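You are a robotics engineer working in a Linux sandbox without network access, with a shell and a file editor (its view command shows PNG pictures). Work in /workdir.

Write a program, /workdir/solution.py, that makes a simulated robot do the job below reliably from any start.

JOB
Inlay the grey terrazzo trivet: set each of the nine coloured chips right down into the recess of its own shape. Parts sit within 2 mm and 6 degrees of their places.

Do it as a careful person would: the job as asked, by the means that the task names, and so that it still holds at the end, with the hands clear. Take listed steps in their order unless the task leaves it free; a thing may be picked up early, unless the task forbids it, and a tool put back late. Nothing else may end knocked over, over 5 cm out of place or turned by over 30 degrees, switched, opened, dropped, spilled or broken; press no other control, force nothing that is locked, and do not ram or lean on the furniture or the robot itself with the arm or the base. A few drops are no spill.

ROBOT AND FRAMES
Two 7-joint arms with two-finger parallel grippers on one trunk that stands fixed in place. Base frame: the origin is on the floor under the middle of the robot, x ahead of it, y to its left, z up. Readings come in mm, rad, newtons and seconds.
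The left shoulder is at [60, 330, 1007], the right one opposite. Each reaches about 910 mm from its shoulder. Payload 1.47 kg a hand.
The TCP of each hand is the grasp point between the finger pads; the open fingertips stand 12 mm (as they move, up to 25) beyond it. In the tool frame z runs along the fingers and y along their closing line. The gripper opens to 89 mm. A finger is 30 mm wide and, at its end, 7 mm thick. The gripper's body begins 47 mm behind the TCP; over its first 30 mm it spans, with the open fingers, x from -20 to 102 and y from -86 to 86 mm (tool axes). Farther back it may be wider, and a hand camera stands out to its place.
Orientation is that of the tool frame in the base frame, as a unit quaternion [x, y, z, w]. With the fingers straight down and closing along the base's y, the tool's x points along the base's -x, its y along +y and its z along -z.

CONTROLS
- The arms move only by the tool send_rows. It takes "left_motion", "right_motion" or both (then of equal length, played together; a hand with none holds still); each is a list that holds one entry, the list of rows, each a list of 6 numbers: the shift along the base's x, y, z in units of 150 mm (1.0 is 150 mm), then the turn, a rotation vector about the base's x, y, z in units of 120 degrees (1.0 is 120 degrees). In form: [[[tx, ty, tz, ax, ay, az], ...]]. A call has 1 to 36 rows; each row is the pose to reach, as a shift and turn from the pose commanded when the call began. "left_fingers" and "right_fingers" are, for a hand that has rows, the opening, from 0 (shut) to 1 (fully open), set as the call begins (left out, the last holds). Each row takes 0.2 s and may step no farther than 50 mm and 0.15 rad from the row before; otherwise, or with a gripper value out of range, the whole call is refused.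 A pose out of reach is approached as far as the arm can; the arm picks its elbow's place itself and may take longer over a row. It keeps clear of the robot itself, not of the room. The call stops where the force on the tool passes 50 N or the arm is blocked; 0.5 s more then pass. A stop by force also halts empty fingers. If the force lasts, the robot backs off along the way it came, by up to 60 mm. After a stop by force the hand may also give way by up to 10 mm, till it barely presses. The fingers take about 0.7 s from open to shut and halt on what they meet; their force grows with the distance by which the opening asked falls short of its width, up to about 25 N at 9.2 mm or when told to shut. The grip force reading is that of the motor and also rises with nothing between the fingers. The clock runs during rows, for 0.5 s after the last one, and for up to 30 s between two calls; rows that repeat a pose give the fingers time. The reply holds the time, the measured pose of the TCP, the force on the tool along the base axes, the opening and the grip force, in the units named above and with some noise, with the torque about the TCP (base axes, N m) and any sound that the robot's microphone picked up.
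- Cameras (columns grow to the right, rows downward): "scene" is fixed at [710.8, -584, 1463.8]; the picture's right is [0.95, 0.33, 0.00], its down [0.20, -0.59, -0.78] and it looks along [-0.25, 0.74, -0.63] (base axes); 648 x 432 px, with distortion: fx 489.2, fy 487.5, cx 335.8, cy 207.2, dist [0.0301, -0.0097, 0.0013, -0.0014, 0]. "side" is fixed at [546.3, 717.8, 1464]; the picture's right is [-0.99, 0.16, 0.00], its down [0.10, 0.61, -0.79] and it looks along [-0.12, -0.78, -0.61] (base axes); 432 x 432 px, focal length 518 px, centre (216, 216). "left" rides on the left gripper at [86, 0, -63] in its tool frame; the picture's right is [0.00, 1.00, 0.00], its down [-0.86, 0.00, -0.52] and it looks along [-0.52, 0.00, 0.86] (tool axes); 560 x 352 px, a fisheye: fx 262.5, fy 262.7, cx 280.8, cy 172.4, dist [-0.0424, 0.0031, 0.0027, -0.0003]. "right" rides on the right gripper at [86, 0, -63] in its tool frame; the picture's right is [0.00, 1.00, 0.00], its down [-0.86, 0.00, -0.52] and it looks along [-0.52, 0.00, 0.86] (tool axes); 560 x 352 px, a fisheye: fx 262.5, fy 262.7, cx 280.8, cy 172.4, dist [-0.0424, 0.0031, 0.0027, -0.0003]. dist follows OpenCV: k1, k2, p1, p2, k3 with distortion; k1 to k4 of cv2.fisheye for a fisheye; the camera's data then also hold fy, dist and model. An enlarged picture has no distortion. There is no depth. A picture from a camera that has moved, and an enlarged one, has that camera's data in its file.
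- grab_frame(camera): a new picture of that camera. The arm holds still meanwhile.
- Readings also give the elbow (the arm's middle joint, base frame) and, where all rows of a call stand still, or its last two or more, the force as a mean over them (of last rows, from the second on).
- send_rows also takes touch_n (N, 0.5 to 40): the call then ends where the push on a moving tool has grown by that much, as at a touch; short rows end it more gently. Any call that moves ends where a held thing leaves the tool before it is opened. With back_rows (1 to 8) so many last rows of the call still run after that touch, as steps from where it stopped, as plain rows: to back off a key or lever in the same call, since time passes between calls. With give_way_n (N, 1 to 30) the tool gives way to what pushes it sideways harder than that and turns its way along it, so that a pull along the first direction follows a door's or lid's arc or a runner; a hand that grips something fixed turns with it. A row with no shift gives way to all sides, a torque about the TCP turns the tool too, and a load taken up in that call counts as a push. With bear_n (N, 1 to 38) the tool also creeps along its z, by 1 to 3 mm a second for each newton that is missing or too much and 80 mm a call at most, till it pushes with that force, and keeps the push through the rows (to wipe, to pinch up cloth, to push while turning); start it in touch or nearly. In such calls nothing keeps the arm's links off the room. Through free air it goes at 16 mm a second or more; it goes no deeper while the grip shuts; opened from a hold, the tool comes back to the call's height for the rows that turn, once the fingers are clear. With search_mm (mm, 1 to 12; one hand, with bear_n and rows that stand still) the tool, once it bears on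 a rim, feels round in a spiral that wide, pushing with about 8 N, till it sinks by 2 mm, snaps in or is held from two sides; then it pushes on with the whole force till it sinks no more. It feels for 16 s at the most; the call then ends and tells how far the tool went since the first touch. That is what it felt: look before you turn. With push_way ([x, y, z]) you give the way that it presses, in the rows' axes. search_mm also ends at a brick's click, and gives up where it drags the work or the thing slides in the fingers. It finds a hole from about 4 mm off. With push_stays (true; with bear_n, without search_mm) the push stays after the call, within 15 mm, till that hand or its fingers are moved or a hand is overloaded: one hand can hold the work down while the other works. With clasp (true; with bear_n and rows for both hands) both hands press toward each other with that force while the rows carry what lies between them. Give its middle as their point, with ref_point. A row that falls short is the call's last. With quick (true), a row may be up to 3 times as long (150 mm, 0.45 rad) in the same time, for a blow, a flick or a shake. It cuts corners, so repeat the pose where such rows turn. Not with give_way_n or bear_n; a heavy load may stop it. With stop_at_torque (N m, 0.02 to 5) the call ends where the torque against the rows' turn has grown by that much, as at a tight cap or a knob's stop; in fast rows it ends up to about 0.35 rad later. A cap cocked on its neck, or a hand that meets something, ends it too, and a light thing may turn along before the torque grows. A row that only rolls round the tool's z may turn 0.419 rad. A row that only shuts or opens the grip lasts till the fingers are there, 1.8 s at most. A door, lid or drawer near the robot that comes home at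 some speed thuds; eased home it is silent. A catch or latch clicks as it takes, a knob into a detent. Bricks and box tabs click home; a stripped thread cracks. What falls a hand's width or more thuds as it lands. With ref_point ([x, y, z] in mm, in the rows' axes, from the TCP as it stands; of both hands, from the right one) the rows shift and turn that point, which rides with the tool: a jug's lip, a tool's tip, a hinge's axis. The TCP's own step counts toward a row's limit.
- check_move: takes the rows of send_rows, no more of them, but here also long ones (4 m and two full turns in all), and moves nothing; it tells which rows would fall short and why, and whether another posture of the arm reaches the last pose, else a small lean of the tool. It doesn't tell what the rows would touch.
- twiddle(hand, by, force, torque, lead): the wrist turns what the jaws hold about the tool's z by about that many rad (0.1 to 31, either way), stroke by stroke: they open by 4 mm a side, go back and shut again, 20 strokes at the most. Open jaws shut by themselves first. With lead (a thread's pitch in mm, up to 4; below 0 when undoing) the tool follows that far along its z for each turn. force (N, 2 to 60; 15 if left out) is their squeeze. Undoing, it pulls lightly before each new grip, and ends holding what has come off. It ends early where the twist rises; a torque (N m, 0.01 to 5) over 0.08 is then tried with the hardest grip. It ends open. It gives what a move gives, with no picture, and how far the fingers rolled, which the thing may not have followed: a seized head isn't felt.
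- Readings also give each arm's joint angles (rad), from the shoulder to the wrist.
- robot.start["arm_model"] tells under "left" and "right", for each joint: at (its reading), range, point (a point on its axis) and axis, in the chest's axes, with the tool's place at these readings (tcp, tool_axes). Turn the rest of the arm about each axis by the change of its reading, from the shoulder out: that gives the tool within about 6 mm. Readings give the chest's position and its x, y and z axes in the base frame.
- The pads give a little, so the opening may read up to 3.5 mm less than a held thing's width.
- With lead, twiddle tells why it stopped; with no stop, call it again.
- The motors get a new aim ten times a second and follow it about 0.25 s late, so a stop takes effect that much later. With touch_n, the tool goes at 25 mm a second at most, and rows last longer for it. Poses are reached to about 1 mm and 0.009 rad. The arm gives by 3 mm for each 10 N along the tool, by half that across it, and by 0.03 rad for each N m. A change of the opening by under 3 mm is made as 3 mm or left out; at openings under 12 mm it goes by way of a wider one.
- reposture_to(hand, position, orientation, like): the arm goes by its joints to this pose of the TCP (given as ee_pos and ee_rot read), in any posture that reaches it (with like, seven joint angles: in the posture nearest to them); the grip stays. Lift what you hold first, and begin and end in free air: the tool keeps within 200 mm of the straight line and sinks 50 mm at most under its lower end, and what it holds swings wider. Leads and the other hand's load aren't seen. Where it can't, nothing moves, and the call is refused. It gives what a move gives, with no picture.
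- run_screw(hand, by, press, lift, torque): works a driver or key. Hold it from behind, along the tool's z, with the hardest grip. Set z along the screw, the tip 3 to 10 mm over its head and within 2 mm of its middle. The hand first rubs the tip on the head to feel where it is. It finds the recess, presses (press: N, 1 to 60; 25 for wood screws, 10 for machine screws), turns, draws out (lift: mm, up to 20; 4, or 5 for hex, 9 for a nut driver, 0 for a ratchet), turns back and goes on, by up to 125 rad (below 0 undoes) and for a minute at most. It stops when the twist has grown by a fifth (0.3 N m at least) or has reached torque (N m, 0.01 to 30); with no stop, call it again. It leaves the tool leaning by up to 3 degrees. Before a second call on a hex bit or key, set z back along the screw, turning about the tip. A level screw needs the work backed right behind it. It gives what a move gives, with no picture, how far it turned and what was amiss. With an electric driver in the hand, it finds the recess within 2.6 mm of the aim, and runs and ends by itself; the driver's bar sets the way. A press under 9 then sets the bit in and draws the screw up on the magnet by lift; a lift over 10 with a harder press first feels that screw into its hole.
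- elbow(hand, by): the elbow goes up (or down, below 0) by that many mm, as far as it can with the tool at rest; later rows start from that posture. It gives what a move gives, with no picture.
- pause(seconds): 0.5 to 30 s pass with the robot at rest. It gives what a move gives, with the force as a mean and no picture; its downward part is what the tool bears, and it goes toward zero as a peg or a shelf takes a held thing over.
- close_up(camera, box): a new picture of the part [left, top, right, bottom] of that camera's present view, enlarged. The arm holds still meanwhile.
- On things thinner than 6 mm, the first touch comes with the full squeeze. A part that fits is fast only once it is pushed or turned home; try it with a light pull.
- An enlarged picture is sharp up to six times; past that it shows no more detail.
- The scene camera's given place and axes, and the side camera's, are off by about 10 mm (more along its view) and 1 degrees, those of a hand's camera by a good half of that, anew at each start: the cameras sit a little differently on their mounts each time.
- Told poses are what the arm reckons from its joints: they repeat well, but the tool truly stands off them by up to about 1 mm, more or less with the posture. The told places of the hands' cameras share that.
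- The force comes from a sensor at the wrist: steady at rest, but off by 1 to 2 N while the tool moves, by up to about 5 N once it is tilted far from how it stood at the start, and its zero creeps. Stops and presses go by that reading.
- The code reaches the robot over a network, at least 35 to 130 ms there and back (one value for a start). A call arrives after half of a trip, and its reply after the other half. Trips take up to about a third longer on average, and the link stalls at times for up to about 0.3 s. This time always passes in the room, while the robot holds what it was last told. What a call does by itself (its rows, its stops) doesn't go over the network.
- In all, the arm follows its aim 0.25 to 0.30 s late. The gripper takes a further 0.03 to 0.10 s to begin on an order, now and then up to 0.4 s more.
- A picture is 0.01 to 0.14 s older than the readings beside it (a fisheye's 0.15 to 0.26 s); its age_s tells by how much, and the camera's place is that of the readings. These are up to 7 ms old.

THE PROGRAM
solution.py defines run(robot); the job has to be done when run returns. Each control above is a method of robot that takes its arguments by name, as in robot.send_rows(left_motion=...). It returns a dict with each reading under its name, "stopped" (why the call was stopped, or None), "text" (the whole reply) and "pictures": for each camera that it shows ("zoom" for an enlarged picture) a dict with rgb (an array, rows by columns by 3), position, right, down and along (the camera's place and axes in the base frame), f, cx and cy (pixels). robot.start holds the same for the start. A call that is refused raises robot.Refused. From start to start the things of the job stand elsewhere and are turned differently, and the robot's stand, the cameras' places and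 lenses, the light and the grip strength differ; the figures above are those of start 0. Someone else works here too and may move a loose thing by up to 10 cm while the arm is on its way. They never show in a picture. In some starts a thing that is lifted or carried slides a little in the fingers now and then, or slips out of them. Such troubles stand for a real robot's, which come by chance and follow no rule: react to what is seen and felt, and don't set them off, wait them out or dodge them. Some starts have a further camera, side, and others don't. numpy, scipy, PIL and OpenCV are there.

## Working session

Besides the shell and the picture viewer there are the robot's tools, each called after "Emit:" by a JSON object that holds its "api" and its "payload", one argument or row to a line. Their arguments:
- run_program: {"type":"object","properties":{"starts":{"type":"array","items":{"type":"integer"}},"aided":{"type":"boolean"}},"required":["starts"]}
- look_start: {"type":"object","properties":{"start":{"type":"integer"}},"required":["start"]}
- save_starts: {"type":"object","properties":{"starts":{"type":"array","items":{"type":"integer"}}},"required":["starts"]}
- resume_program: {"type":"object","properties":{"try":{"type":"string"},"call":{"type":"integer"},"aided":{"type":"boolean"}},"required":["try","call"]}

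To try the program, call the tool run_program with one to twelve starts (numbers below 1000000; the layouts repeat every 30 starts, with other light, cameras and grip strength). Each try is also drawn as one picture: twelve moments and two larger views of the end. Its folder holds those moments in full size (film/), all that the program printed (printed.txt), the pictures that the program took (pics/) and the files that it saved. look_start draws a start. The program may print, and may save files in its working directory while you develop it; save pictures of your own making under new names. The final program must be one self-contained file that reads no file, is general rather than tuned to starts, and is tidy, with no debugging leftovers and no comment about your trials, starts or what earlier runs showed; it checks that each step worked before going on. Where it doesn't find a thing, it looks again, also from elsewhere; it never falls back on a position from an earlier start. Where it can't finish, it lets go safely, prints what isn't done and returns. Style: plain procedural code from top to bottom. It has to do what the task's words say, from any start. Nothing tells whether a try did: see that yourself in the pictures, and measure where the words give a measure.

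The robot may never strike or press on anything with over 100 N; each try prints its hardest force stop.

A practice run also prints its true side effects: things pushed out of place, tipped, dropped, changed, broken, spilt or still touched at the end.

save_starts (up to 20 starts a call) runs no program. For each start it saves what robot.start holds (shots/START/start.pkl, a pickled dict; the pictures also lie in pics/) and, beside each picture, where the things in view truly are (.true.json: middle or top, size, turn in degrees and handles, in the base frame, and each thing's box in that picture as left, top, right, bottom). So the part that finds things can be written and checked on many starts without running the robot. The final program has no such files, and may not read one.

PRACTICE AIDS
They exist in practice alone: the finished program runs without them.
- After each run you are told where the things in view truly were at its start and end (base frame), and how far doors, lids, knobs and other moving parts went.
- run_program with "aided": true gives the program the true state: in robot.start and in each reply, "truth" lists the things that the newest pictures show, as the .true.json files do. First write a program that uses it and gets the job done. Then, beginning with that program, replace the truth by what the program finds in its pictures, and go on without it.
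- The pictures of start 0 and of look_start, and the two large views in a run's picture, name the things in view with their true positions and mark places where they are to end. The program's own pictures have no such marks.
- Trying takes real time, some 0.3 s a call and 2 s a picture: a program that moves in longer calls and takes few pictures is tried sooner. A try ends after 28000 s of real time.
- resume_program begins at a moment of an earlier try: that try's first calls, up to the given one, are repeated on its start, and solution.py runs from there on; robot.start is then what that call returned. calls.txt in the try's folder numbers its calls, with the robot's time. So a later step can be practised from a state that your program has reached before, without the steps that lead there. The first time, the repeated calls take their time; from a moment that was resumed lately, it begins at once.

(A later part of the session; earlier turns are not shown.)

```bash
cd /workdir; cat src/b_vision.py
```

```text
# ---------------------------------------------------------------- pictures

def look(job, arm, points):
    """An enlarged picture of the hand camera that shows these points."""
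    lens = arm.lens
    camera = pose_of(arm.position, arm.rotation) @ arm.mount
    rays = place(np.linalg.inv(camera), points)
    aside = np.linalg.norm(rays[:, :2], axis=1) + 1e-9
    angle = np.minimum(np.arctan2(aside, rays[:, 2]), 0.72)
    radius = angle * np.polyval([*lens["dist"][3::-1], 1], angle ** 2)
    pixels = lens["f"] * rays[:, :2] * (radius / aside)[:, None] + [lens["cx"], lens["cy"]]
    size = np.array(lens["rgb"].shape[1::-1])
    middle = (pixels.min(0) + pixels.max(0)) / 2
    half = np.maximum(np.ptp(pixels, axis=0) / 2, 45)
    box = np.r_[np.maximum(middle - half, 0), np.minimum(middle + half, size)]
    picture = job.robot.close_up(camera=arm.hand, box=[int(v) for v in box])["pictures"]["zoom"]
    # The picture's axes give the tool's orientation more finely than the readings do.
    axes = np.array([picture["right"], picture["down"], picture["along"]]).T
    tool = pose_of(arm.position, Rotation.from_matrix(axes @ MOUNT[:3, :3].T))
    logs = np.log(cv2.GaussianBlur(picture["rgb"].astype(np.float32), (0, 0), 0.8) + 6)
    view = SimpleNamespace(
        tool=tool, camera=tool @ arm.mount, f=picture["f"],
        centre=np.array([picture["cx"], picture["cy"]]), light=logs.mean(2),
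        tint=(logs[..., ::2] - logs[..., 1:2] - arm.grey).astype(np.float32),
        hidden=np.zeros(logs.shape[:2], np.uint8))
    hide_fingers(view, arm.opening)
    return view


def project(view, points, camera=None):
    rays = place(np.linalg.inv(view.camera if camera is None else camera), points)
    return view.f * rays[..., :2] / np.maximum(rays[..., 2:], 1.0) + view.centre


def sample(image, pixels, outside=0):
    pixels = np.asarray(pixels, np.float32)
    grid = pixels.reshape(len(pixels), -1, 2)
    values = cv2.remap(image, grid[..., 0], grid[..., 1], cv2.INTER_LINEAR,
                       borderValue=(outside,) * 4)
    return values.reshape(pixels.shape[:-1] + image.shape[2:])


def cover(image, pixels, value=1):
    hull = cv2.convexHull(np.round(16 * np.clip(pixels, -2e4, 2e4)).astype(np.int32))
    return cv2.fillConvexPoly(image, hull, value, shift=4)


def hide_fingers(view, opening):
    tip, inner = fingertip_length(opening), opening / 2 - 1.5
    for side in (1, -1):
        for outer, end in ((inner + FINGER_THICK + 3, tip + 1.5), (inner + 18, tip - 16),
                           (inner + 50, tip - 32)):
            base = rectangle(-FINGER_HALF - 2, FINGER_HALF + 2, side * inner, side * outer)
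            block = np.vstack([at_height(base, end), at_height(base, -40)])
            cover(view.hidden, project(view, place(view.tool, block)))


def masked(view, hidden):
    return SimpleNamespace(**{**vars(view), "hidden": hidden})


def chip_pixels(view, name, pose, margin=0.0):
    outline = grown(OUTLINE[name], margin)
    block = np.vstack([at_height(outline, margin), at_height(outline, -CHIP_HEIGHT)])
    return project(view, place(pose, block))


def square_about(point, half):
    return place(flat_pose(*point), rectangle(-half, half, -half, half))


def from_above(view, image, pose, half, pitch, outside=0):
    """The picture laid flat on a pose's plane: columns along its x, rows along its y."""
    ticks = np.arange(-round(half / pitch), round(half / pitch) + 1) * pitch
    return sample(image, project(view, place(pose, np.dstack(np.meshgrid(ticks, ticks)))), outside)


def unlikeness(view, name):
    """A picture that is near 0 in this chip's colour and near 1 on neutral things."""
    if name == "black":
        strength = np.linalg.norm(view.tint, axis=2)
        return view.light + 1.5 * np.clip(strength - 0.25, 0, 0.5)
    tint = np.array(TINT[name], np.float32)
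    along = view.tint @ tint / (tint @ tint)
    across = view.tint @ (tint[::-1] * np.float32([1, -1])) / (tint @ tint)
    off_hue = np.maximum(abs(across) / np.maximum(along, 0.7) - 0.12, 0)
    return np.minimum(np.hypot(np.maximum(1 - along / 0.75, 0), 3 * off_hue), 1.3)


# ---------------------------------------------------------------- fitting outlines

def find_edges(view, image, pose, loops, reach):
    """Points along the loops, each with the steepest outward rise of the picture near it.

    If the picture has a second layer, a step either way in that one counts a little too.
    """
    points, normals = [], []
    for loop in loops:
        corners = project(view, place(pose, loop))
        for i in range(len(loop)):
            length = np.linalg.norm(loop[i] - loop[i - 1])
            way = corners[i] - corners[i - 1]
            if length < 3.5 or np.linalg.norm(way) < 6:
                continue
            normal = np.array([way[1], -way[0]]) / np.linalg.norm(way)
            normal *= np.sign(normal @ (corners[i] - corners.mean(0)))
            for share in np.linspace(1.5 / length, 1 - 1.5 / length, int(length / 2) + 1):
                points.append(loop[i - 1] + share * (loop[i] - loop[i - 1]))
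                normals.append(normal)
    points, normals = np.array(points).reshape(-1, 3), np.array(normals).reshape(-1, 2)
    pixels = project(view, place(pose, points))
    scale = view.f / np.maximum(place(np.linalg.inv(view.camera) @ pose, points)[:, 2], 1.0)
    edges = SimpleNamespace(points=points, normals=normals, scale=scale, pixels=pixels,
                            rise=np.zeros(len(points)), seen=np.zeros(len(points), bool))
    if len(points) == 0:
        return edges
    pitch = max(0.5 / np.median(scale), reach / 24)
    span = max(3, round(0.25 / pitch))
    ticks = np.arange(-round(reach / pitch) - span, round(reach / pitch) + span + 1) * pitch
    across = (normals * scale[:, None])[:, None, None]
    grid = (pixels[:, None, None] + ticks[:, None, None] * across
            + np.linspace(-1, 1, 7)[:, None] * across[..., ::-1] * [1, -1])
    profile = sample(image, grid).mean(2)
    kernel = np.sign(np.arange(-span, span + 1, dtype=np.float32))[None] / span
    rise = cv2.filter2D(profile, -1, kernel)[:, span:-span]
    if rise.ndim == 3:
        rise = np.maximum(rise[..., 0], 0) + 0.4 * np.tanh(abs(rise[..., 1]) * 1.5)
    blind = (sample(view.hidden, grid, 1).max(2) > 0).astype(np.uint8)
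    blind = cv2.dilate(blind, np.ones((1, 2 * span + 1), np.uint8))[:, span:-span] > 0
    ticks = ticks[span:-span]
    rise[blind] = 0
    best = (rise * np.exp(-0.5 * (ticks / reach) ** 2)).argmax(1)
    edges.rise = rise[np.arange(len(points)), best]
    near = abs(np.arange(len(ticks)) - best[:, None]) <= span
    weights = np.maximum(rise - 0.6 * edges.rise[:, None], 0) * near + 1e-9
    edges.pixels = pixels + normals * (scale * (weights @ ticks) / weights.sum(1))[:, None]
    edges.seen = ~blind[:, len(ticks) // 2]
    return edges


def edge_misses(view, edges, pose, camera=None):
    """How far the edges found lie outside those of the thing at this pose."""
    pixels = project(view, place(pose, edges.points), camera)
    return ((edges.pixels - pixels) * edges.normals).sum(1) / edges.scale


def fit_outline(sights, loops_from, expected, spread, reaches, begin=None):
    """Fit a thing's pose to (view, picture) pairs; spread says how far it may be from expected.

    loops_from(eye) gives its outlines as seen from that point of its own frame.  A seventh
    unknown takes up the swell that blur gives to all edges alike.  The result holds the pose,
    the share and the length of the outline in view that agrees with it, and the edges found.
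    """
    change = np.zeros(7)
    if begin is not None:
        change[:6] = change_of(np.linalg.inv(expected) @ begin)
    stiffness = np.diag(1 / np.square([*spread, 0.3]))
    for reach in reaches:
        pose = expected @ small_pose(change)
        found = [find_edges(view, image, pose,
                            loops_from(place(np.linalg.inv(pose), view.camera[:3, 3])), reach)
                 for view, image in sights]
        seen = np.concatenate([edges.seen for edges in found])
        if seen.sum() < 12:
            return SimpleNamespace(pose=pose, agreement=0.0, length=0.0, edges=found, swell=0.0)

        def misses_at(trial):
            return np.concatenate([edge_misses(view, edges, expected @ small_pose(trial))
                                   for (view, _), edges in zip(sights, found)]) - trial[6]

        misses = misses_at(change)
        slopes = np.array([misses_at(change + 1e-4 * unit) - misses for unit in np.eye(7)]).T / 1e-4
        rise = np.concatenate([edges.rise for edges in found])
        trust = seen * np.clip(rise / 0.2, 0, 1) * 1000 / seen.sum()
        step = np.zeros(7)
        for width in np.geomspace(reach, reach / 5, 6):
            weights = trust / (1 + ((misses + slopes @ step) / width) ** 2) ** 2
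            step = np.linalg.solve(slopes.T * weights @ slopes + stiffness,
                                   -slopes.T * weights @ misses - stiffness @ change)
        change += step
        change[6] = np.clip(change[6], -0.5, 0.5)
    tolerance = np.concatenate([np.maximum(0.3, 0.8 / edges.scale) for edges in found])
    agrees = seen & (rise > 0.08) & (abs(misses_at(change)) < tolerance)
    for edges, part in zip(found, np.split(agrees, np.cumsum([len(e.seen) for e in found])[:-1])):
        edges.agrees = part
    return SimpleNamespace(pose=expected @ small_pose(change), agreement=agrees.sum() / seen.sum(),
                           length=2.0 * agrees.sum(), edges=found, swell=change[6])


# ---------------------------------------------------------------- the trivet

def floor_loops(names, eye):
    """The part of each recess's cork floor that is seen from the eye, drawn on the top face."""
    loops = []
    for name in names:
        outline, floor = place(recess_pose(name), OUTLINE[name])[:, :2], None
        for wider, depth in ((PLAY + CHAMFER, 0), (PLAY, CHAMFER), (PLAY, CORK_DEPTH)):
            rim = grown(outline, wider)
            rim = np.float32(rim + (eye[:2] - rim) * depth / (eye[2] + depth))
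            floor = rim if floor is None else cv2.intersectConvexConvex(floor, rim)[1]
            if floor is None:
                break
        else:
            loops.append(at_height(floor.reshape(-1, 2), 0))
    return loops


def fit_trivet(job, view, expected, spread, reaches, name=None):
    """Fit the trivet's pose to the cork floors of its empty recesses, hinged on the named one."""
    frame = recess_pose(name) if name else np.eye(4)
    back = np.linalg.inv(frame)
    empty = [name for name in PATTERN if name not in job.seated]

    def loops_from(eye):
        return [place(back, loop) for loop in floor_loops(empty, place(frame, eye))]

    shown = masked(view, view.hidden.copy())
    for other, pose in job.chips.items():
        if other in job.seated:
            pose = expected @ recess_pose(other, CHIP_HEIGHT - RECESS_DEPTH)
        cover(shown.hidden, chip_pixels(view, other, pose, 1.0))
    image = view.tint[..., 1] - view.tint[..., 0]
    fit = fit_outline([(shown, image)], loops_from, expected @ frame, spread, reaches)
    fit.pose = fit.pose @ back
    return fit


def match_trivet(job, view, middle, half, heights, yaws):
    """The pose within half of the middle at which the pattern matches the picture best."""
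    pitch, size = 2.0, 45
    pattern = np.zeros((2 * size + 1, 2 * size + 1, 2), np.float32)
    for name in PATTERN:
        cover(pattern, place(recess_pose(name), OUTLINE[name])[:, :2] / pitch + size,
              TINT[name if name in job.seated else "cork"])
    tint = cv2.GaussianBlur(view.tint, (0, 0), 1.5) * (view.hidden == 0)[..., None]
    best = (-1.0, None)
    for z in heights:
        for yaw in yaws:
            plane = flat_pose(middle[0], middle[1], z, yaw)
            flat = from_above(view, tint, plane, half + size * pitch, pitch)
            flat += np.random.default_rng(0).normal(0, 0.03, flat.shape).astype(np.float32)
            scores = cv2.matchTemplate(flat, pattern, cv2.TM_CCOEFF_NORMED)
            _, score, _, spot = cv2.minMaxLoc(scores)
            if score > best[0]:
                best = (score, plane @ flat_pose(*(np.array(spot) - len(scores) // 2) * pitch, 0))
    return best


def look_from(job, arm, point, distance, half, turn=180, lean=31):
    """A picture of a square about the point; the default angles, in degrees, look straight down."""
    yaw, lean = yaw_at_turn(arm.hand, point, np.radians(turn)), np.radians(lean)
    ahead = tool_rotation(yaw, lean).apply(place(MOUNT, [0, 0, distance]))
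    travel(job, arm, np.asarray(point) - ahead, yaw, lean, FULL_OPENING)
    return look(job, arm, square_about(point, half))


def trivet_in(job, view, middle, heights):
    """The trivet's pose in a wide picture, or None."""
    rise = 0.1 if len(heights) == 1 else 20
    _, pose = match_trivet(job, view, middle, 170, heights, np.radians(np.arange(0, 360, 6)))
    score, pose = match_trivet(job, view, pose[:3, 3], 30, pose[2, 3] + np.linspace(-rise, rise, 7),
                               yaw_of(pose) + np.radians(np.arange(-4, 5)))
    fit = fit_trivet(job, view, pose, [20, 20, rise, 0.02, 0.02, 0.2], (5, 3, 2, 2))
    note('trivet', score, show(pose), fit.agreement, fit.length, show(fit.pose))
    if fit.agreement > 0.6 and fit.length > 200:
        pose = flat_pose(*fit.pose[:3, 3], yaw_of(fit.pose))
    return pose if score > 0.5 else None


def find_trivet(job):
    """Search the bench in front of the robot for the trivet, at any turn."""
    level = SHOULDER["left"][2] - 150
    heights, places = level + np.arange(-100, 101, 25), [(620, y) for y in (0, 150, -200, 350, -400)]
    if job.trivet is not None:
        level = job.trivet[2, 3]
        heights, places = [level], [job.trivet[:2, 3], *places]
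    for middle in places:
        view = look_from(job, nearer_arm(job, middle), [*middle, level], 380, 240)
        pose = trivet_in(job, view, middle, heights)
        if pose is None:
            continue
        # A pose known from close by is the better one, unless the trivet has been moved.
        corners = rectangle(-65, 65, -65, 65)
        if job.trivet is None or abs(place(pose, corners) - place(job.trivet, corners)).max() > 3.5:
            job.trivet = pose
        return
    raise Trouble("the trivet was not found")


def calibrate(job, arm):
    """Find how the camera truly sits on the hand, from views of the trivet all round."""
    sights = []
    for turn, lean in ((45, -10), (110, 10), (180, 31), (180, 0), (250, 10), (315, -10)):
        middle = job.trivet[:3, 3]
        view = look_from(job, arm, middle, 200, 85, turn, lean)
        _, pose = match_trivet(job, view, middle, 35, middle[2] + np.array([-10, 0, 10]),
                               yaw_of(job.trivet) + np.radians([-3, 0, 3]))
        fit = fit_trivet(job, view, pose, [20, 20, 20, 0.05, 0.05, 0.2], (6, 4, 2, 1.2, 1.2))
        if fit.agreement > 0.7 and fit.length > 250:
            sights.append((view, fit.edges[0]))
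    if len(sights) < 5:
        return False

    def misses(changes):
        trivet, mount = job.trivet @ small_pose(changes[6:]), MOUNT @ small_pose(changes[:6])
        return [edge_misses(view, edges, trivet, view.tool @ mount)[edges.agrees]
                / np.sqrt(edges.agrees.sum()) for view, edges in sights]

    def residuals(changes):
        return np.concatenate([*misses(changes), changes[9:11] * 50])

    changes = least_squares(residuals, np.zeros(12), x_scale="jac").x
    if max(np.linalg.norm(part) for part in misses(changes)) > 0.9:
        return False
    trivet = job.trivet @ small_pose(changes[6:])
    set_top(job, trivet[2, 3])
    job.trivet = flat_pose(*trivet[:3, 3], yaw_of(trivet))
    arm.mount, arm.top = MOUNT @ small_pose(changes[:6]), trivet[2, 3]
    greys = []
    for view, _ in sights:
        view.camera = view.tool @ arm.mount
        tint = from_above(view, view.tint, job.trivet, 88, 2.0)
        greys.append(tint[from_above(view, view.hidden, job.trivet, 88, 2.0, 1) == 0])
    greys = np.vstack(greys)
    warmth = greys[:, 0] - greys[:, 1]
    arm.grey = arm.grey + np.median(greys[warmth < np.percentile(warmth, 65)], axis=0)
    return True


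# ---------------------------------------------------------------- the chips

LYING = [10, 10, 0.1, 0.002, 0.002, 0.3]   # how freely a chip is fitted whose height is known
FREE = [10, 10, 10, 0.4, 0.4, 0.4]
SEATED_HEIGHT = 11.3                       # as much of a seated chip as shows over the chamfer


def silhouette(corners, eye):
    rays = corners - eye
    along = -eye / np.linalg.norm(eye)
    flat = rays @ np.linalg.svd(along[None])[2][1:].T / (rays @ along)[:, None]
    return corners[cv2.convexHull(np.float32(1000 * flat), returnPoints=False).ravel()]


def fit_chip(views, name, expected, spread, reaches=(4, 2, 1.2, 1.2), frame=None,
             height=CHIP_HEIGHT, glare=True):
    """Fit a chip's pose; the spread counts in the given frame, or else along the base's axes.

    Where glare may wash the colour out, steps in brightness count as its edges too.
    """
    frame = flat_pose(*place(expected, CENTRE)) if frame is None else frame
    inner = np.linalg.inv(frame) @ expected
    corners = place(inner, chip_corners(name, height))
    sights = []
    for view in views:
        image = unlikeness(view, name)
        if glare:
            image = np.dstack([image - 0.85 * view.light * (name == "black"), view.light])
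        sights.append((view, image))
    fit = fit_outline(sights, lambda eye: [silhouette(corners, eye)], frame, spread, reaches)
    fit.pose = fit.pose @ inner
    return fit


def likely_spots(view, name, middle, half):
    """The few points about the middle, with scores, where a patch of this chip's colour lies."""
    pitch = 2.0
    flat = from_above(view, unlikeness(view, name), flat_pose(*middle), half, pitch)
    shown = np.float32(from_above(view, view.hidden, flat_pose(*middle), half, pitch, 1) == 0)
    ys, xs = np.mgrid[-20:21, -20:21] * pitch
    radius, eighth = np.hypot(xs, ys), np.floor(np.arctan2(ys, xs) * 4 / np.pi) % 8
    means, shares = [], []
    for part in [radius < 11] + [(abs(radius - 33) < 4) & (eighth == i) for i in range(8)]:
        kernel = np.float32(part) / part.sum()
        shares.append(cv2.filter2D(shown, -1, kernel))
        means.append(cv2.filter2D(flat * shown, -1, kernel) / np.maximum(shares[-1], 1e-3))
    around = np.array(shares[1:])
    contrast = (np.clip(means[1:] - means[0], -0.6, 0.6) * around).sum(0)
    contrast *= (shares[0] > 0.7) / np.maximum(around.sum(0), 6)
    contrast += 0.05 * (np.mean(means[1:], axis=0) - means[0]) * (contrast > 0.2)
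    spots = []
    for _ in range(4):
        _, score, _, spot = cv2.minMaxLoc(contrast)
        if score < 0.25:
            break
        spots.append((score, middle + np.r_[(np.array(spot) - len(flat) // 2) * pitch, 0]))
        cv2.circle(contrast, spot, 14, 0, -1)
    return spots


def likely_poses(view, name, point, stances, count):
    """The poses near the point at which the chip, in these stances, fills its outline best."""
    pitch, size = 1.0, 42
    image = unlikeness(view, name)
    image = np.where(view.hidden > 0, np.float32(image.max()), cv2.GaussianBlur(image, (0, 0), 1.5))
    flat = from_above(view, image, flat_pose(*point), size + 14, pitch, float(image.max()))
    eye, peaks = view.camera[:3, 3] - point, []
    for stance in stances:
        trials = []
        for yaw in np.radians(np.arange(0, 360, 6)):
            pose = flat_pose(0, 0, -CHIP_HEIGHT, yaw) @ stance
            corners = place(pose, chip_corners(name))
            shadow = (corners + (eye - corners) * corners[:, 2:] / (corners[:, 2:] - eye[2]))[:, :2]
            inside = cover(np.zeros((2 * size + 1,) * 2, np.float32), shadow / pitch + size)
            ring = cv2.dilate(inside, np.ones((3, 3)), iterations=4) - inside
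            rim = inside - cv2.erode(inside, np.ones((3, 3)), iterations=4)
            kernel = ring / ring.sum() - 0.7 * rim / rim.sum() - 0.3 * inside / inside.sum()
            scores = cv2.matchTemplate(flat, kernel, cv2.TM_CCORR)
            _, score, _, spot = cv2.minMaxLoc(scores)
            shift = np.r_[(np.array(spot) - len(scores) // 2) * pitch, 0]
            trials.append((score, flat_pose(*(point + shift)) @ pose))
        peaks += [trial for i, trial in enumerate(trials)
                  if trial[0] >= max(trials[i - 1][0], trials[(i + 1) % len(trials)][0])]
    return [pose for _, pose in sorted(peaks, key=lambda peak: -peak[0])[:count]]


def best_of(fits):
    return max(fits, key=lambda fit: fit.agreement * (fit.length > 60))


def match_upright(view, name, point):
    """The best fit of an upright chip whose top lies near the point."""
    poses = likely_poses(view, name, point, [rolled(name, 0, np.pi)], 4)
    return best_of(fit_chip([view], name, pose, LYING, (3, 2, 1.2, 1.2), glare=False)
                   for pose in poses)


def match_anyhow(views, name, point):
    """The best fit of a chip in any stance and at any height; the first view is from above."""
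    stances = [rolled(name, 0, 0), rolled(name, 0, np.pi)]
    stances += [rolled(name, side, angle) for side in range(len(OUTLINE[name]))
                for angle in np.radians([45, 90, 135])]
    ray = views[0].camera[:3, 3] - point
    return best_of(fit_chip(views, name, flat_pose(*(ray * lift / ray[2])) @ pose, FREE,
                            (5, 3.5, 2.5, 1.8, 1.2, 1.2), glare=False)
                   for pose in likely_poses(views[0], name, point, stances, 14)
                   for lift in (0, 8, 16, 24))


def is_near(name, pose, seat, shift, turn):
    """Tells whether a chip lies about at its seat, seen from above."""
    offset = np.linalg.inv(seat) @ pose
    twists = [offset] + [offset @ flat_pose(0, 0, 0, np.pi)] * (name in HALF_TURN_FITS)
    return (hypot(*offset[:2, 3]) < shift and offset[2, 3] < RECESS_DEPTH + 3
            and min(np.linalg.norm(change_of(twist)[3:]) for twist in twists) < turn)


def looks_seated(view, name, seat):
    fit = fit_chip([view], name, seat, LYING, height=SEATED_HEIGHT)
    note(' seated', name, show(np.linalg.inv(seat) @ fit.pose), fit.agreement, fit.length)
    return fit.agreement > 0.55 and is_near(name, fit.pose, seat, 2.0, 0.06)


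def looks_empty(job, view, name):
    """Tells whether a recess shows its cork floor."""
    floor = skin_of(name) * [0.6, 0.6, 0]
    pixels = project(view, place(job.trivet @ recess_pose(name, -CORK_DEPTH), floor))
    note(' cork', name, (sample(unlikeness(view, "cork"), pixels, 1) < 0.4).mean())
    return (sample(unlikeness(view, "cork"), pixels, 1) < 0.4).mean() > 0.3


def mark_seated(job, name):
    job.chips[name] = seat_pose(job, name)
    job.seated.add(name)


def forget(job, name):
    job.last_seen[name] = place(job.chips.pop(name), CENTRE)
    job.seated.discard(name)


def study(job, name, point):
    """Measure a chip near the point from three sides, however it lies; tells if it is there."""
    arm = nearer_arm(job, point)
    point = np.r_[point[:2], table_height(job) + CHIP_HEIGHT]
    before, above, after = [look_from(job, arm, point + [0, 0, 5], 200, 55, turn, lean)
                            for turn, lean in ((100, -8), (180, 31), (260, -8))]
    views = [above, before, after]
    fit, seat = match_anyhow(views, name, point), seat_pose(job, name)
    _, tilt, level = lie_of(name, fit.pose)
    pose = level if tilt < np.radians(3.5) else fit.pose
    note('STUDY', name, point, show(fit.pose), lie_of(name, fit.pose)[0], np.degrees(tilt), lowest(name, pose) - table_height(job), fit.agreement, fit.length)
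    if fit.agreement < 0.55 or lowest(name, pose) < table_height(job) - 4:
        # A chip that is sunk in its recess shows too little of its outline.
        if (apart(point, seat[:2, 3]) > 25 or looks_empty(job, above, name)
                or not any(looks_seated(view, name, seat) for view in views)):
            return False
        pose = seat
    for support in (table_height(job), job.trivet[2, 3]):
        if -4 < lowest(name, pose) - support < 2.5 and pose is level:
            pose = resting(name, pose, [*place(pose, CENTRE)[:2], support])
    job.chips[name] = pose
    return True


def is_taken(job, point):
    return any(apart(place(pose, CENTRE), point) < 15 for pose in job.chips.values())


def beside_trivet(job, point):
    return abs(place(np.linalg.inv(job.trivet), point)[:2]).max() > TRIVET_HALF + 15


def survey(job, middle, distance, half):
    """Look down for the missing chips; take those that plainly lie ready, return other leads."""
    arm = nearer_arm(job, middle)
    middle = np.r_[middle[:2], table_height(job) + CHIP_HEIGHT]
    view = look_from(job, arm, middle, distance, half)
    leads = [(score, name, spot) for name in OUTLINE if name not in job.chips
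             for score, spot in likely_spots(view, name, middle, half + 20)]
    finds = [(match_upright(view, name, spot), name) for _, name, spot in leads
             if name not in job.doubted and beside_trivet(job, spot)]
    for fit, name in sorted(finds, key=lambda find: -find[0].agreement):
        point = fit.pose[:3, 3]
        if name in job.chips or is_taken(job, point) or fit.agreement < 0.6 or fit.length < 60:
            continue
        if fit.agreement < 0.9:
            fit = match_upright(look(job, arm, square_about(point, 45)), name, point)
        note('search', name, show(fit.pose), fit.agreement)
        if fit.agreement > 0.75:
            job.chips[name] = lie_of(name, fit.pose)[2]
    return leads


def follow_leads(job, name, leads):
    """Study the likeliest places of a missing chip, till it is found."""
    last, tried = job.last_seen.get(name), []
    leads = [(score, spot) for score, of, spot in leads
             if of == name and -135 < spot[0] - job.trivet[0, 3] < 175]
    if last is not None:
        leads = [(score - apart(spot, last) / 500, spot) for score, spot in leads] + [(0.2, last)]
    for _, spot in sorted(leads, key=lambda lead: 0.2 * is_taken(job, lead[1]) - lead[0]):
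        if len(tried) < 4 and all(apart(spot, other) > 15 for other in tried):
            tried.append(spot)
            if study(job, name, spot):
                return


def find_chips(job):
    """Find all chips whose place is not known: first near the trivet, then farther out."""
    for aside, distance, half in ((215, 330, 150), (330, 380, 220)):
        leads = []
        for side in (SIDE[job.hand], 0, -SIDE[job.hand]):
            if len(job.chips) < len(OUTLINE):
                leads += survey(job, job.trivet[:3, 3] + [20, side * aside, 0], distance, half)
        for name in OUTLINE:
            if name not in job.chips:
                follow_leads(job, name, leads)
```

```bash
cd /workdir; cat src/c_plan.py
```

```text
# ---------------------------------------------------------------- choosing grips

GRIP_DEPTH = 9.0                    # the fingertips' lowest corner under a chip's top
LEANS = np.radians([0, 8, -6, 15, -12, 21, 26, 31, 36])
ROLL_FROM, ROLL_TO = np.radians([-16, 63])   # the farthest leans that clear the table
RELAY_COST = 24                     # costs count in degrees of lean


def grips_at(tips, width, cost, lean):
    """A grip for each hand, from the fingertips' pose in the chip's frame."""
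    tool = tips @ flat_pose(0, 0, -fingertip_length(width))
    return [SimpleNamespace(hand=hand, tips=tips, tool=tool, width=width,
                            cost=cost + np.degrees(max(lean, -1.5 * lean))) for hand in SIDE]


def tips_pose(middle, floor, lean):
    """Leaning fingertips whose middle lies at this x and whose lowest corner at this height."""
    return pose_of([middle, 0, floor + FINGER_HALF * abs(sin(lean))], tool_rotation(0, lean))


def pinches_of(name):
    """Pinches with one pad on a side, the other on a side or corner: frame, width and cost."""
    outline = OUTLINE[name]
    for normal in sides_of(outline)[0]:
        along = np.array([normal[1], -normal[0]])
        depth, across = outline @ normal, outline @ along
        near, far = across[depth > depth.max() - 0.2], across[depth < depth.min() + 0.2]
        low, high = max(near.min(), far.min()), min(near.max(), far.max())
        centre = (low + high) / 2
        if len(far) == 2:
            centre, cost = np.clip(centre / 2, low + 3, high - 3), 0.3 * max(17 - high + low, 0)
        elif low - high < 6:
            squarely = near.min() + 4 < centre < near.max() - 4
            cost = (12 if squarely else 36 + low - high) + 0.5 * abs(centre)
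        else:
            continue
        middle = centre * along + (depth.max() + depth.min()) / 2 * normal
        for flip in (0, np.pi)[:3 - len(far)]:
            yield flat_pose(*middle, 0, atan2(along[1], along[0]) + flip), np.ptp(depth), cost


@cache
def upright_grips(name):
    """The grips that hold an upright chip squarely enough to set it in."""
    return [grip for (frame, width, cost), lean in product(pinches_of(name), LEANS)
            for grip in grips_at(frame @ tips_pose(-17 * sin(lean), -GRIP_DEPTH, lean),
                                 width, cost, lean)]


def rough_grips_at(name, tips, cost, lean):
    """Grips on whatever part of the chip lies between the pads, costed by how well they hold."""
    points = place(np.linalg.inv(tips), skin_of(name))
    between = points[(abs(points[:, 0]) < FINGER_HALF) & (points[:, 2] < 0)]
    if len(between) < 100:
        return []
    low, high = between[:, 1].min(), between[:, 1].max()
    one, other = (between[abs(between[:, 1] - y) < 0.7][:, ::2] for y in (low, high))
    gaps = np.maximum(one.min(0) - other.max(0), other.min(0) - one.max(0))
    skew = np.degrees(np.linalg.norm(np.maximum(gaps + 2, 0)) / (high - low))
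    bite = -max(one[:, 1].min(), other[:, 1].min())
    centre = place(np.linalg.inv(tips), CENTRE)
    cost += 1.5 * skew + 4 * max(9 - bite, 0) + 0.5 * abs(centre[0]) + 0.3 * (high - low)
    return grips_at(tips @ flat_pose(0, (low + high) / 2, 0), high - low, cost, lean)


def rough_grips(name, pose):
    """Grips from above for a chip that lies anyhow."""
    centre, top = place(pose, CENTRE), place(pose, chip_corners(name))[:, 2].max()
    ways = np.vstack([at_height(sides_of(OUTLINE[name])[0], 0), [0, 0, 1]]) @ pose[:3, :3].T
    grips = []
    for way, flip, lean, depth, shift in product(
            ways[abs(ways[:, 2]) < 0.72], (-0.5, 0.5), LEANS[[0, 3, 7]],
            (4.5, 7, 10, 14, 19), (0, -7, 7)):
        frame = flat_pose(*centre[:2], 0, atan2(way[1], way[0]) + flip * np.pi)
        tips = frame @ tips_pose(shift - 17 * sin(lean), top - depth, lean)
        grips += rough_grips_at(name, np.linalg.inv(pose) @ tips, 40 * abs(way[2]), lean)
    return grips


@cache
def rolling_grips(name, face):
    """Grips to roll an upside-down chip onto a side, or one on its side upright.

    The pads end just before the face that will come down.
    """
    outline, grips = OUTLINE[name], []
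    sides, angle, lean = range(len(outline)), 0, ROLL_FROM
    if face != UPSIDE_DOWN:
        sides, angle, lean = [face - FIRST_SIDE], np.pi / 2, 0
    for side, floor in product(sides, (3, 7, 12)):
        pose = rolled(name, side, angle)
        back = place(pose, chip_corners(name))[:, 0].max()
        tips = tips_pose(back - 1 - FINGER_HALF * cos(lean), floor, lean)
        length = np.linalg.norm(outline[side] - outline[(side + 1) % len(outline)])
        grips += rough_grips_at(name, np.linalg.inv(pose) @ tips, 2 * max(26 - length, 0), lean)
    return grips


def obstacles(job, name, point):
    """Points on the other parts that stand about this point."""
    ticks = np.linspace(-TRIVET_HALF, TRIVET_HALF, 65)
    parts = [place(pose, skin_of(other)) for other, pose in job.chips.items()
             if other != name and apart(pose[:2, 3], point) < 130]
    points = np.vstack([place(job.trivet, np.dstack(np.meshgrid(ticks, ticks)).reshape(-1, 2)),
                        *parts])
    return points[np.linalg.norm(points[:, :2] - point[:2], axis=1) < 100]


def fingers_fit(job, grip, pose, near, gap):
    """Tells whether both fingers, with this gap between them and the chip, clear all else."""
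    tips = pose @ grip.tips
    floor = tips[2, 3] - FINGER_HALF * abs(tips[2, 0])
    x, y, z = place(np.linalg.inv(tips), near[near[:, 2] > floor - 1]).T
    outer = grip.width / 2 + gap + FINGER_THICK + 3 + np.clip(-1.2 * (z + 16), 0, 45)
    hit = (abs(x) < FINGER_HALF + 3) & (abs(y) < outer) & (z < 1.5)
    return floor > table_height(job) + 2 and not hit.any()


def usable(job, name, pose, grips):
    """Those of the grips that can be made and left with the chip at this pose."""
    near = obstacles(job, name, pose[:3, 3])
    for grip in grips:
        tool = pose @ grip.tool
        if (can_reach(grip.hand, tool[:3, 3] + [0, 0, 25], *tool_angles(tool))
                and fingers_fit(job, grip, pose, near, 3.5)):
            yield grip


def ranked(job, name, grips):
    """Copies of the grips, the best first; those like one that has failed cost more."""
    failed = [grip.tips[:3, 1] for of, grip in job.failed if of == name]
    grips = [SimpleNamespace(**vars(grip)) for grip in grips]
    for grip in grips:
        grip.cost += 30 * sum(way @ grip.tips[:3, 1] > 0.95 for way in failed)
    return sorted(grips, key=lambda grip: grip.cost)


def free_spots(job, name):
    """Points of the table with room for this chip, each with its cost."""
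    return [(np.r_[spot, table_height(job)], cost) for spot, cost in job.spots
            if np.linalg.norm(obstacles(job, name, spot)[:, :2] - spot, axis=1).min(initial=99) > 33]


def finishing_steps(job, name, face):
    """The steps, best first, that set an upright chip in, or roll a tumbled one onward."""
    steps = []
    if face == UPRIGHT:
        seat = seat_pose(job, name)
        if any(apart(pose[:2, 3], seat[:2, 3]) < 52 for other, pose in job.chips.items()
               if other != name and other not in job.seated):
            return []
        for turn in (0, np.pi) if name in HALF_TURN_FITS else (0,):
            target = seat @ flat_pose(0, 0, 0, turn)
            steps += [SimpleNamespace(name=name, grip=grip, target=target, home=True, cost=grip.cost)
                      for grip in usable(job, name, target, ranked(job, name, upright_grips(name)))]
    else:
        spots = sorted(free_spots(job, name), key=lambda spot: spot[1])
        for grip, (spot, cost) in product(ranked(job, name, rolling_grips(name, face)), spots[:12]):
            tool = pose_of(spot, tool_rotation(yaw_at_turn(grip.hand, spot, np.pi), ROLL_TO))
            target = resting(name, tool @ np.linalg.inv(grip.tool), spot)
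            if spot[1] * SIDE[grip.hand] > 0 and any(usable(job, name, target, [grip])):
                steps.append(SimpleNamespace(name=name, grip=grip, target=target, home=False,
                                             cost=grip.cost / 3 + cost))
    return sorted(steps, key=lambda step: step.cost)


def first_possible(job, name, pose, steps):
    """The first of the steps whose grip can be made with the chip at this pose."""
    grip = next(usable(job, name, pose, [step.grip for step in steps]), None)
    return next((step for step in steps if step.grip is grip), None)


def plan_chip(job, name, relay):
    """The cheapest next step for a chip: a finishing one or, as a relay, one to a free spot."""
    pose = job.chips[name]
    face, tilt, level = lie_of(name, pose)
    flat, finishes = tilt < 0.01, finishing_steps(job, name, face)
    # The hand lies low and far out when it grips to roll, so that is done at a free spot only.
    at_spot = any(apart(place(pose, CENTRE), spot) < 8 for spot, _ in job.spots)
    direct = flat and (face != UPSIDE_DOWN or at_spot) and first_possible(job, name, pose, finishes)
    steps = [direct] if direct else []
    if relay and not (direct and direct.cost <= RELAY_COST):
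        square = upright_grips(name) if flat and face == UPRIGHT else []
        fetches = (list(usable(job, name, pose, ranked(job, name, square)))
                   or list(usable(job, name, pose, ranked(job, name, rough_grips(name, pose)))))
        spots = sorted(free_spots(job, name), key=lambda spot: spot[1]) if fetches else []
        for (spot, cost), yaw in product(spots[:12], np.radians(np.arange(0, 360, 15))):
            target, settled = (resting(name, flat_pose(0, 0, 0, yaw) @ at, spot) for at in (pose, level))
            first = next(usable(job, name, target, fetches[:60]), None)
            second = first and first_possible(job, name, settled, finishes)
            if second or (first and lowest(name, pose) > table_height(job) + 1 or first and not flat):
                cost_after = second.cost if second else 100
                steps.append(SimpleNamespace(
                    name=name, grip=first, target=target, home=False,
                    cost=RELAY_COST + 0.4 * first.cost + cost_after + cost
                    + apart(pose[:2, 3], spot) / 60))
    return min(steps, key=lambda step: step.cost, default=None)


def next_step(job):
    """Chips that lie astray come first, then those that go straight in, then the rest."""
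    loose = [name for name in job.chips if name not in job.seated]
    astray = [name for name in loose if not lies_ready(job, name, job.chips[name])]
    for names, relay in ((astray, True), (loose, False), (loose, True)):
        steps = [step for step in (plan_chip(job, name, relay) for name in names)
                 if step and (relay or step.cost <= RELAY_COST)]
        if steps:
            return min(steps, key=lambda step: step.cost + RELAY_COST * (step.grip.hand != job.hand))
    return None


def note_spots(job):
    """The table is bare between the chips on either side of the trivet; the middle is safest."""
    for side in SIDE.values():
        points = np.array([place(pose, CENTRE)[:2] for pose in job.chips.values()
                           if (pose[1, 3] - job.trivet[1, 3]) * side > 0]).reshape(-1, 2)
        for point, share in product(points, (0.1, 0.5, 0.9)):
            spot = points.mean(0) + share * (point - points.mean(0))
            if all(apart(spot, other) > 18 for other, _ in job.spots):
                job.spots.append((spot, apart(spot, points.mean(0)) / 10))
```

```bash
cd /workdir; cat src/d_work.py; cat src/dev.py; cat build.sh
```

```text
# ---------------------------------------------------------------- handling a chip

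def tool_for(pose, held):
    """TCP position, yaw and lean that put a chip, held like this, at the pose."""
    yaw, lean = tool_angles(pose @ np.linalg.inv(held))
    return place(pose, 2 * CENTRE) - tool_rotation(yaw, lean).apply(place(held, 2 * CENTRE)), yaw, lean


def lower(job, arm, pose, held, height, step, touch):
    """Bring the chip's place in the hand toward a height over the pose, till something is felt.

    The arm's present miss is allowed for.  Gives the height that was reached.
    """
    position, yaw, lean = tool_for(pose, held)
    miss = (place(tool_pose(arm) @ held, CENTRE)
            - place(pose_of(arm.aim, arm.aim_rotation) @ held, CENTRE))
    ended = move(job, arm, position + [0, 0, height] - miss, yaw, lean, step, touch_n=touch)
    note('  lower', height, ended, show(np.linalg.inv(pose) @ tool_pose(arm) @ held), arm.push)
    return (place(tool_pose(arm) @ held, CENTRE) - place(pose, CENTRE))[2]


def pick(job, arm, name, grip):
    """Look at the chip from just above, grip it, and measure how it lies in the fingers."""
    pose, held = job.chips[name], np.linalg.inv(grip.tool)
    near = obstacles(job, name, pose[:3, 3])
    gap = 6 if fingers_fit(job, grip, pose, near, 6) else 3.5
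    travel(job, arm, *tool_for(pose, held), opening=grip.width + 2 * gap)
    view = look(job, arm, square_about(place(pose, CENTRE), 45))
    fit = fit_chip([view], name, pose, LYING)
    note(' hover', show(np.linalg.inv(pose) @ fit.pose), fit.agreement, fit.length)
    if fit.agreement < (0.7 if lies_ready(job, name, pose) else 0.5):
        raise Trouble(f"the {name} chip is not where it was")
    job.chips[name] = pose = fit.pose
    lower(job, arm, pose, held, 14, 5, 5)
    if not any(lower(job, arm, pose, held, 0, 2.5, 4) < 2 for _ in range(2)):
        raise Trouble(f"the fingers met something beside the {name} chip")
    set_fingers(job, arm, grip.width - 7)
    view = look(job, arm, square_about(place(pose, CENTRE), 45))
    # The pads centre the chip and turn it square; along them it lies where the picture shows it.
    tips = view.tool @ held @ grip.tips
    jaws = flat_pose(*tips[:3, 3], tool_angles(tips)[0])
    pinched = view.tool @ held
    pinched = flat_pose(*pinched[:2, 3], pose[2, 3], tool_angles(tips)[0]
                        - tool_angles(pose @ grip.tips)[0]) @ flat_pose(*-pose[:3, 3]) @ pose
    fit = fit_chip([view], name, pinched, [3, 0.12, 0.05, 0.001, 0.001, 0.005], (3, 2, 1.2, 1.2), jaws)
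    note(' grip', arm.opening - grip.width, show(np.linalg.inv(pose) @ fit.pose), fit.agreement, fit.length, fit.swell)
    square = abs(arm.opening - grip.width) < 1.5 and fit.agreement > 0.5
    if not square and (lies_ready(job, name, pose) or not -5.5 < arm.opening - grip.width < 5):
        raise Trouble(f"the {name} chip does not lie right in the fingers")
    arm.load = SimpleNamespace(name=name, source=pose, width=grip.width,
                               pose=np.linalg.inv(view.tool) @ (fit.pose if square else pinched))
    forget(job, name)
    job.tamped.discard(name)


def release(job, arm, room):
    """Open the fingers by this much more, and lift them clear."""
    arm.load = None
    set_fingers(job, arm, arm.opening + room)
    rise(job, arm)


def find_recess(job, arm, target):
    """Hold the chip beside its recess and measure both; gives the pose to bring it to."""
    load = arm.load
    position, yaw, lean = tool_for(target, load.pose)
    travel(job, arm, position + 38 * np.array([cos(yaw), sin(yaw), 0]), yaw, lean)
    view = look(job, arm, np.vstack([square_about(place(target, 2 * CENTRE), 40),
                                     place(tool_pose(arm) @ load.pose, 1.2 * chip_corners(load.name))]))
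    expected = view.tool @ load.pose
    fit = fit_chip([view], load.name, expected, [0.05, 0.05, 3, 0.001, 0.001, 0.001], (5, 3, 2, 1.2, 1.2))
    note(' held', arm.opening - load.width, show(np.linalg.inv(expected) @ fit.pose), fit.agreement, fit.length, fit.swell)
    if fit.agreement > 0.7 and expected[2, 3] - fit.pose[2, 3] > 0.9:   # it has slid down
        load.pose = np.linalg.inv(view.tool) @ fit.pose
    cover(view.hidden, chip_pixels(view, load.name, view.tool @ load.pose, 1.5))
    fit = fit_trivet(job, view, job.trivet, [3, 3, 0.1, 0.001, 0.001, 0.01], (4, 2.5, 1.5, 1.2, 1.2),
                     load.name)
    note(' recess', show(np.linalg.inv(job.trivet @ recess_pose(load.name)) @ fit.pose @ recess_pose(load.name)), fit.agreement, fit.length, fit.swell)
    if fit.agreement < 0.5 or fit.length < 40:
        raise Trouble(f"the {load.name} chip's recess is not where it was")
    return fit.pose @ np.linalg.inv(job.trivet) @ target


def press_home(job, arm, seat, held):
    """Lower a chip, or the fingertips on it, with a light push; gives how high it stays."""
    travel(job, arm, *tool_for(seat, held))
    rest = arm.push
    for goal, step, touch in ((13, 5, 5), (8, 2, 4), (-2.5, 1, 8), (-2.5, 1, 8), (-2.5, 1, 8)):
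        height = lower(job, arm, seat, held, goal, step, touch)
        if height < 1.2 or arm.push - rest > 10:
            break
    return height


def tamp(job, name):
    """Press on a chip at its recess with the closed fingertips, and feel if it is right down."""
    arm = nearer_arm(job, job.chips[name][:3, 3])
    seat = seat_pose(job, name)
    point, yaw = seat[:3, 3], yaw_at_turn(arm.hand, seat[:3, 3], np.pi)
    lean = next((lean for lean in LEANS if can_reach(arm.hand, point + [0, 0, 40], yaw, lean)), 0.6)
    tool = (flat_pose(*point, yaw) @ tips_pose(-11 * np.sign(lean), 0, lean)
            @ flat_pose(0, 0, -fingertip_length(0)))
    held = np.linalg.inv(tool) @ seat
    job.tamped.add(name)
    travel(job, arm, *tool_for(seat, held), opening=0)
    height = press_home(job, arm, seat, held)
    note('TAMP', name, height, np.degrees(lean))
    if height > 2.2 or looks_empty(job, look_from(job, arm, point, 200, 50), name):
        raise Trouble(f"the {name} chip is not right down")
    mark_seated(job, name)


def set_in(job, arm, name, target):
    """Set the held chip into its recess; where feel and sight leave a doubt, tamp it."""
    for _ in range(2):
        seat = find_recess(job, arm, target)
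        height = press_home(job, arm, seat, arm.load.pose)
        if height < RECESS_DEPTH - 2:
            break
    if height > RECESS_DEPTH + 2:
        raise Trouble(f"something lies in the way of the {name} chip")
    job.chips[name] = seat
    release(job, arm, 7)
    view = look(job, arm, square_about(place(seat, CENTRE), 45))
    if height < 1.5 and looks_seated(view, name, seat):
        mark_seated(job, name)
    else:
        tamp(job, name)


def set_down(job, arm, target):
    """Lower the chip till it touches, and let it go."""
    load = arm.load
    travel(job, arm, *tool_for(target, load.pose))
    rest = arm.push
    for goal, step, touch in ((9, 5, 5), (-3, 1, 3), (-3, 1, 3), (-8, 1, 3)):
        height = lower(job, arm, target, load.pose, goal, step, touch)
        if height < 1 and goal > -8 and lies_ready(job, load.name, target) or arm.push - rest > 2.5:
            break
    job.chips[load.name] = target
    across = place(load.pose, chip_corners(load.name))[:, 1]
    release(job, arm, 2 * abs(across).max() - arm.opening + 7)


def do_step(job, step):
    """Pick a chip up and set it in or down, and make sure where it has got to."""
    name, arm = step.name, job.arms[step.grip.hand]
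    level = arm.top - job.trivet[2, 3]
    take_arm(job, arm.hand)
    target = flat_pose(0, 0, level) @ step.target
    note(name, arm.hand, step.home, step.cost, np.degrees(tool_angles(job.chips[name] @ step.grip.tool)), show(target))
    pick(job, arm, name, step.grip)
    if step.home:
        set_in(job, arm, name, target)
        return
    set_down(job, arm, target)
    if not lies_ready(job, name, target) or name in job.doubted:
        forget(job, name)
        if not study(job, name, job.last_seen[name]):
            raise Trouble(f"the {name} chip is not where it was put")


def let_go(job):
    """Put back what a hand still holds, and lift the fingers clear."""
    arm = job.arms[job.hand]
    with suppress(Trouble):
        if arm.load:
            set_down(job, arm, arm.load.source)
    if not arm.load and not arm.parked and job.trivet is not None:
        release(job, arm, 10)


# ---------------------------------------------------------------- the job

def prepare(job):
    """Find the trivet, calibrate both cameras on it, and find the chips."""
    for arm in job.arms.values():
        park(job, arm)
    find_trivet(job)
    for hand in ("right", "left"):
        for _ in range(3):
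            if calibrate(job, take_arm(job, hand)):
                break
            find_trivet(job)
        else:
            raise Trouble(f"the {hand} camera could not be calibrated")
        note('cal', change_of(np.linalg.inv(MOUNT) @ job.arms[hand].mount), show(job.trivet))
        survey(job, job.trivet[:3, 3] + [20, 215 * SIDE[hand], 0], 330, 150)
    find_chips(job)
    note_spots(job)


def take_stock(job):
    """Look anew at the trivet, at the chips in it, and at all others."""
    for name in set(job.chips) - job.seated:
        forget(job, name)
    find_trivet(job)
    view = look_from(job, job.arms[job.hand], job.trivet[:3, 3], 270, 105)
    for name in sorted(job.seated):
        mark_seated(job, name)
        if looks_empty(job, view, name):
            forget(job, name)
    find_chips(job)


def work_on(job):
    """Take steps as long as there are any; tells whether there was one."""
    busy = False
    while job.steps_left > 0:
        job.steps_left -= 1
        near = [name for name, pose in job.chips.items() if name not in job.seated | job.tamped
                and is_near(name, pose, seat_pose(job, name), 4, 0.2)]
        step = None if near else next_step(job)
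        if not near and step is None:
            break
        busy, name = True, near[0] if near else step.name
        try:
            tamp(job, name) if near else do_step(job, step)
        except Trouble as trouble:
            print(f"Looking again: {trouble}.")
            job.doubted.add(name)
            if step and not isinstance(trouble, Slip):
                job.failed.append((name, step.grip))
            let_go(job)
            break
    return busy


def run(robot):
    job = SimpleNamespace(
        robot=robot, arms={hand: new_arm(robot.start, hand) for hand in SIDE}, hand="right",
        trivet=None, chips={}, seated=set(), last_seen={}, doubted=set(), tamped=set(), failed=[],
        spots=[], steps_left=80)
    try:
        prepare(job)
        work_on(job)
        take_stock(job)
        while work_on(job):
            take_stock(job)
    except (Trouble, robot.Refused) as trouble:
        print(f"Giving up: {trouble}.")
        let_go(job)
    for arm in job.arms.values():
        park(job, arm)
    left = [name for name in OUTLINE if name not in job.seated]
    print("Not set in: " + ", ".join(left) + "." if left else "All nine chips are set in.")


import pickle as _pickle, time as _time, sys as _sys, copy as _copy
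CHAOS=0
class _Rec:
    def __init__(s,robot): s._r=robot; s.start=robot.start; s.Refused=robot.Refused; s.log=[]
    def __getattr__(s,n):
        def f(**k):
            try: r=getattr(s._r,n)(**k)
            except s.Refused as e: note('REFUSED',n,e); raise
            s.log.append((n,k,r))
            if n=='reposture_to': note('reposture',k['hand'],np.array(r[k['hand']+'_joint angles']))
            if r.get('stopped') and 'changed by as much' not in r['stopped'] or 'sound' in r['text'] or 'out of reach' in r['text']: note('STOP',r.get('stopped'),[l[:200] for l in r['text'].split('\n') if 'sound' in l or 'reach' in l])
            return r
        return f
_looks=[]
_look=look
_step=None
def look(job,arm,points):
    v=_look(job,arm,points)
    a={k:_copy.deepcopy(x) for k,x in vars(arm).items() if k!='lens'}
    _looks.append(dict(call=len(job.robot.log),arm=a,points=np.array(points),trivet=_copy.deepcopy(job.trivet),seated=set(job.seated),chips=_copy.deepcopy(job.chips),step=_step,by=[_sys._getframe(i).f_code.co_name for i in (1,2,3)],name=_studying))
    return v
_do_step=do_step
def do_step(job,step):
    global _step; _step=step
    return _do_step(job,step)
_study=study; _studying=None
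def study(job,name,point):
    global _studying; _studying=name
    try: return _study(job,name,point)
    finally: _studying=None
_set_in=set_in; _dropped=set()
def set_in(job,arm,name,target):
    if CHAOS and name not in _dropped and len(_dropped)<CHAOS:
        _dropped.add(name); rng=np.random.default_rng(int(job.trivet[0,3]*10)+len(_dropped))
        spots=[s for s,c in sorted(free_spots(job,name),key=lambda s:s[1]) if s[1]*SIDE[arm.hand]>0 and s[0]>job.trivet[0,3]-25]
        p=spots[0] if spots and rng.random()<.5 else place(job.trivet,[rng.uniform(-10,50),SIDE[arm.hand]*rng.uniform(0,105)])
        lean=rng.uniform(.5,1.15); h=rng.uniform(0,25); note('CHAOS',name,p,np.degrees(lean),h)
        travel(job,arm,[*p[:2],travel_height(job,arm,lean)+h],yaw_at_turn(arm.hand,p,np.pi+rng.uniform(-.5,.5)),lean)
        w=arm.opening; set_fingers(job,arm,w+25); set_fingers(job,arm,w-7)
    return _set_in(job,arm,name,target)
def note(*a):
    line=' '.join(map(str,['#%d'%len(_rec.log),*[np.round(x,2).tolist() if isinstance(x,(np.ndarray,float,np.floating)) else x for x in a]]))
    open('notes.txt','a').write(line+'\n')
    if isinstance(a[0],str) and a[0][:2].isupper(): _print(line)
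_print=print
def print(*a): _print('#%d'%len(_rec.log),*a); open('notes.txt','a').write('#%d PRINT %s\n'%(len(_rec.log),a[0]))
def show(p):
    return np.r_[p[:3,3],np.degrees(Rotation.from_matrix(p[:3,:3]).as_euler('ZYX'))]
_run=run
def run(robot):
    global _rec
    _rec=_Rec(robot)
    t=_time.time()
    try: _run(_rec)
    finally:
        _print('calls',len(_rec.log),'cpu',round(_time.process_time()),'wall',round(_time.time()-t),'clock',[r for _,_,r in _rec.log if 'clock' in r][-1]['clock'])
        _pickle.dump((robot.start,_rec.log,_looks),open('log.pkl','wb'))
#!/bin/bash
cd /workdir; cat src/[a-e]_*.py src/dev.py > solution.py; python3 -m py_compile solution.py
```

```bash
cd /workdir; sed -i 's/> 0.3$/> 0.45/' src/b_vision.py; grep -n "0.45$" src/b_vision.py; sed -i 's/^CHAOS=0/CHAOS=3/' src/dev.py; ./build.sh; cat off.py
```

```text
459:    return (sample(unlikeness(view, "cork"), pixels, 1) < 0.4).mean() > 0.45
import pickle, glob, types, numpy as np, cv2
from types import SimpleNamespace as NS
from lib import save, tile, truth
def code(*names):
    m=types.ModuleType('s'); m.note=lambda *a:None; m.show=lambda p:0
    for n in names or sorted(glob.glob('/workdir/src/[a-e]_*.py')): exec(compile(open(n).read(),n,'exec'),m.__dict__)
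    return m
S=code()
def show(p): return np.r_[p[:3,3],np.degrees(S.Rotation.from_matrix(p[:3,:3]).as_euler('ZYX'))].round(2).tolist()
class Run:
    def __init__(s,n,st='*'):
        s.dir=n if isinstance(n,str) else glob.glob(f'/workdir/runs/{n:03d}_start{st}')[0]; s.start,s.log,s.looks=pickle.load(open(s.dir+'/log.pkl','rb'))
        s.no=int(s.dir.split('start')[-1].split('_')[0])
    def view(s,L):
        if isinstance(L,int): L=[l for l in s.looks if l['call']==L][0]
        r=s.log[L['call']-1][2]
        arm=NS(**L['arm'],lens=s.start['pictures'][L['arm']['hand']])
        job=NS(robot=NS(close_up=lambda **k:r),trivet=L['trivet'],seated=L['seated'],chips=L['chips'])
        v=S.look(job,arm,L['points']); v.rgb=r['pictures']['zoom']['rgb']; v.job=job; v.arm=arm; v.L=L
        return v
def draw(v,edges,pose=None,im=None,scale=1):
    im=(v.rgb if im is None else im)
    if im.ndim==2: im=np.dstack([np.uint8(np.clip((im-im.min())/(np.ptp(im)+1e-9)*255,0,255))]*3)
    im=cv2.resize(im,None,fx=scale,fy=scale).copy()
    for e in edges:
        ag=getattr(e,'agrees',e.seen)
        for p,a,sn in zip(e.pixels,ag,e.seen):
            if sn: cv2.circle(im,tuple(int(x) for x in np.round(((p+.5)*scale-.5)*8)),12,(0,255,0) if a else (255,0,255),-1,shift=3)
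    return im
```

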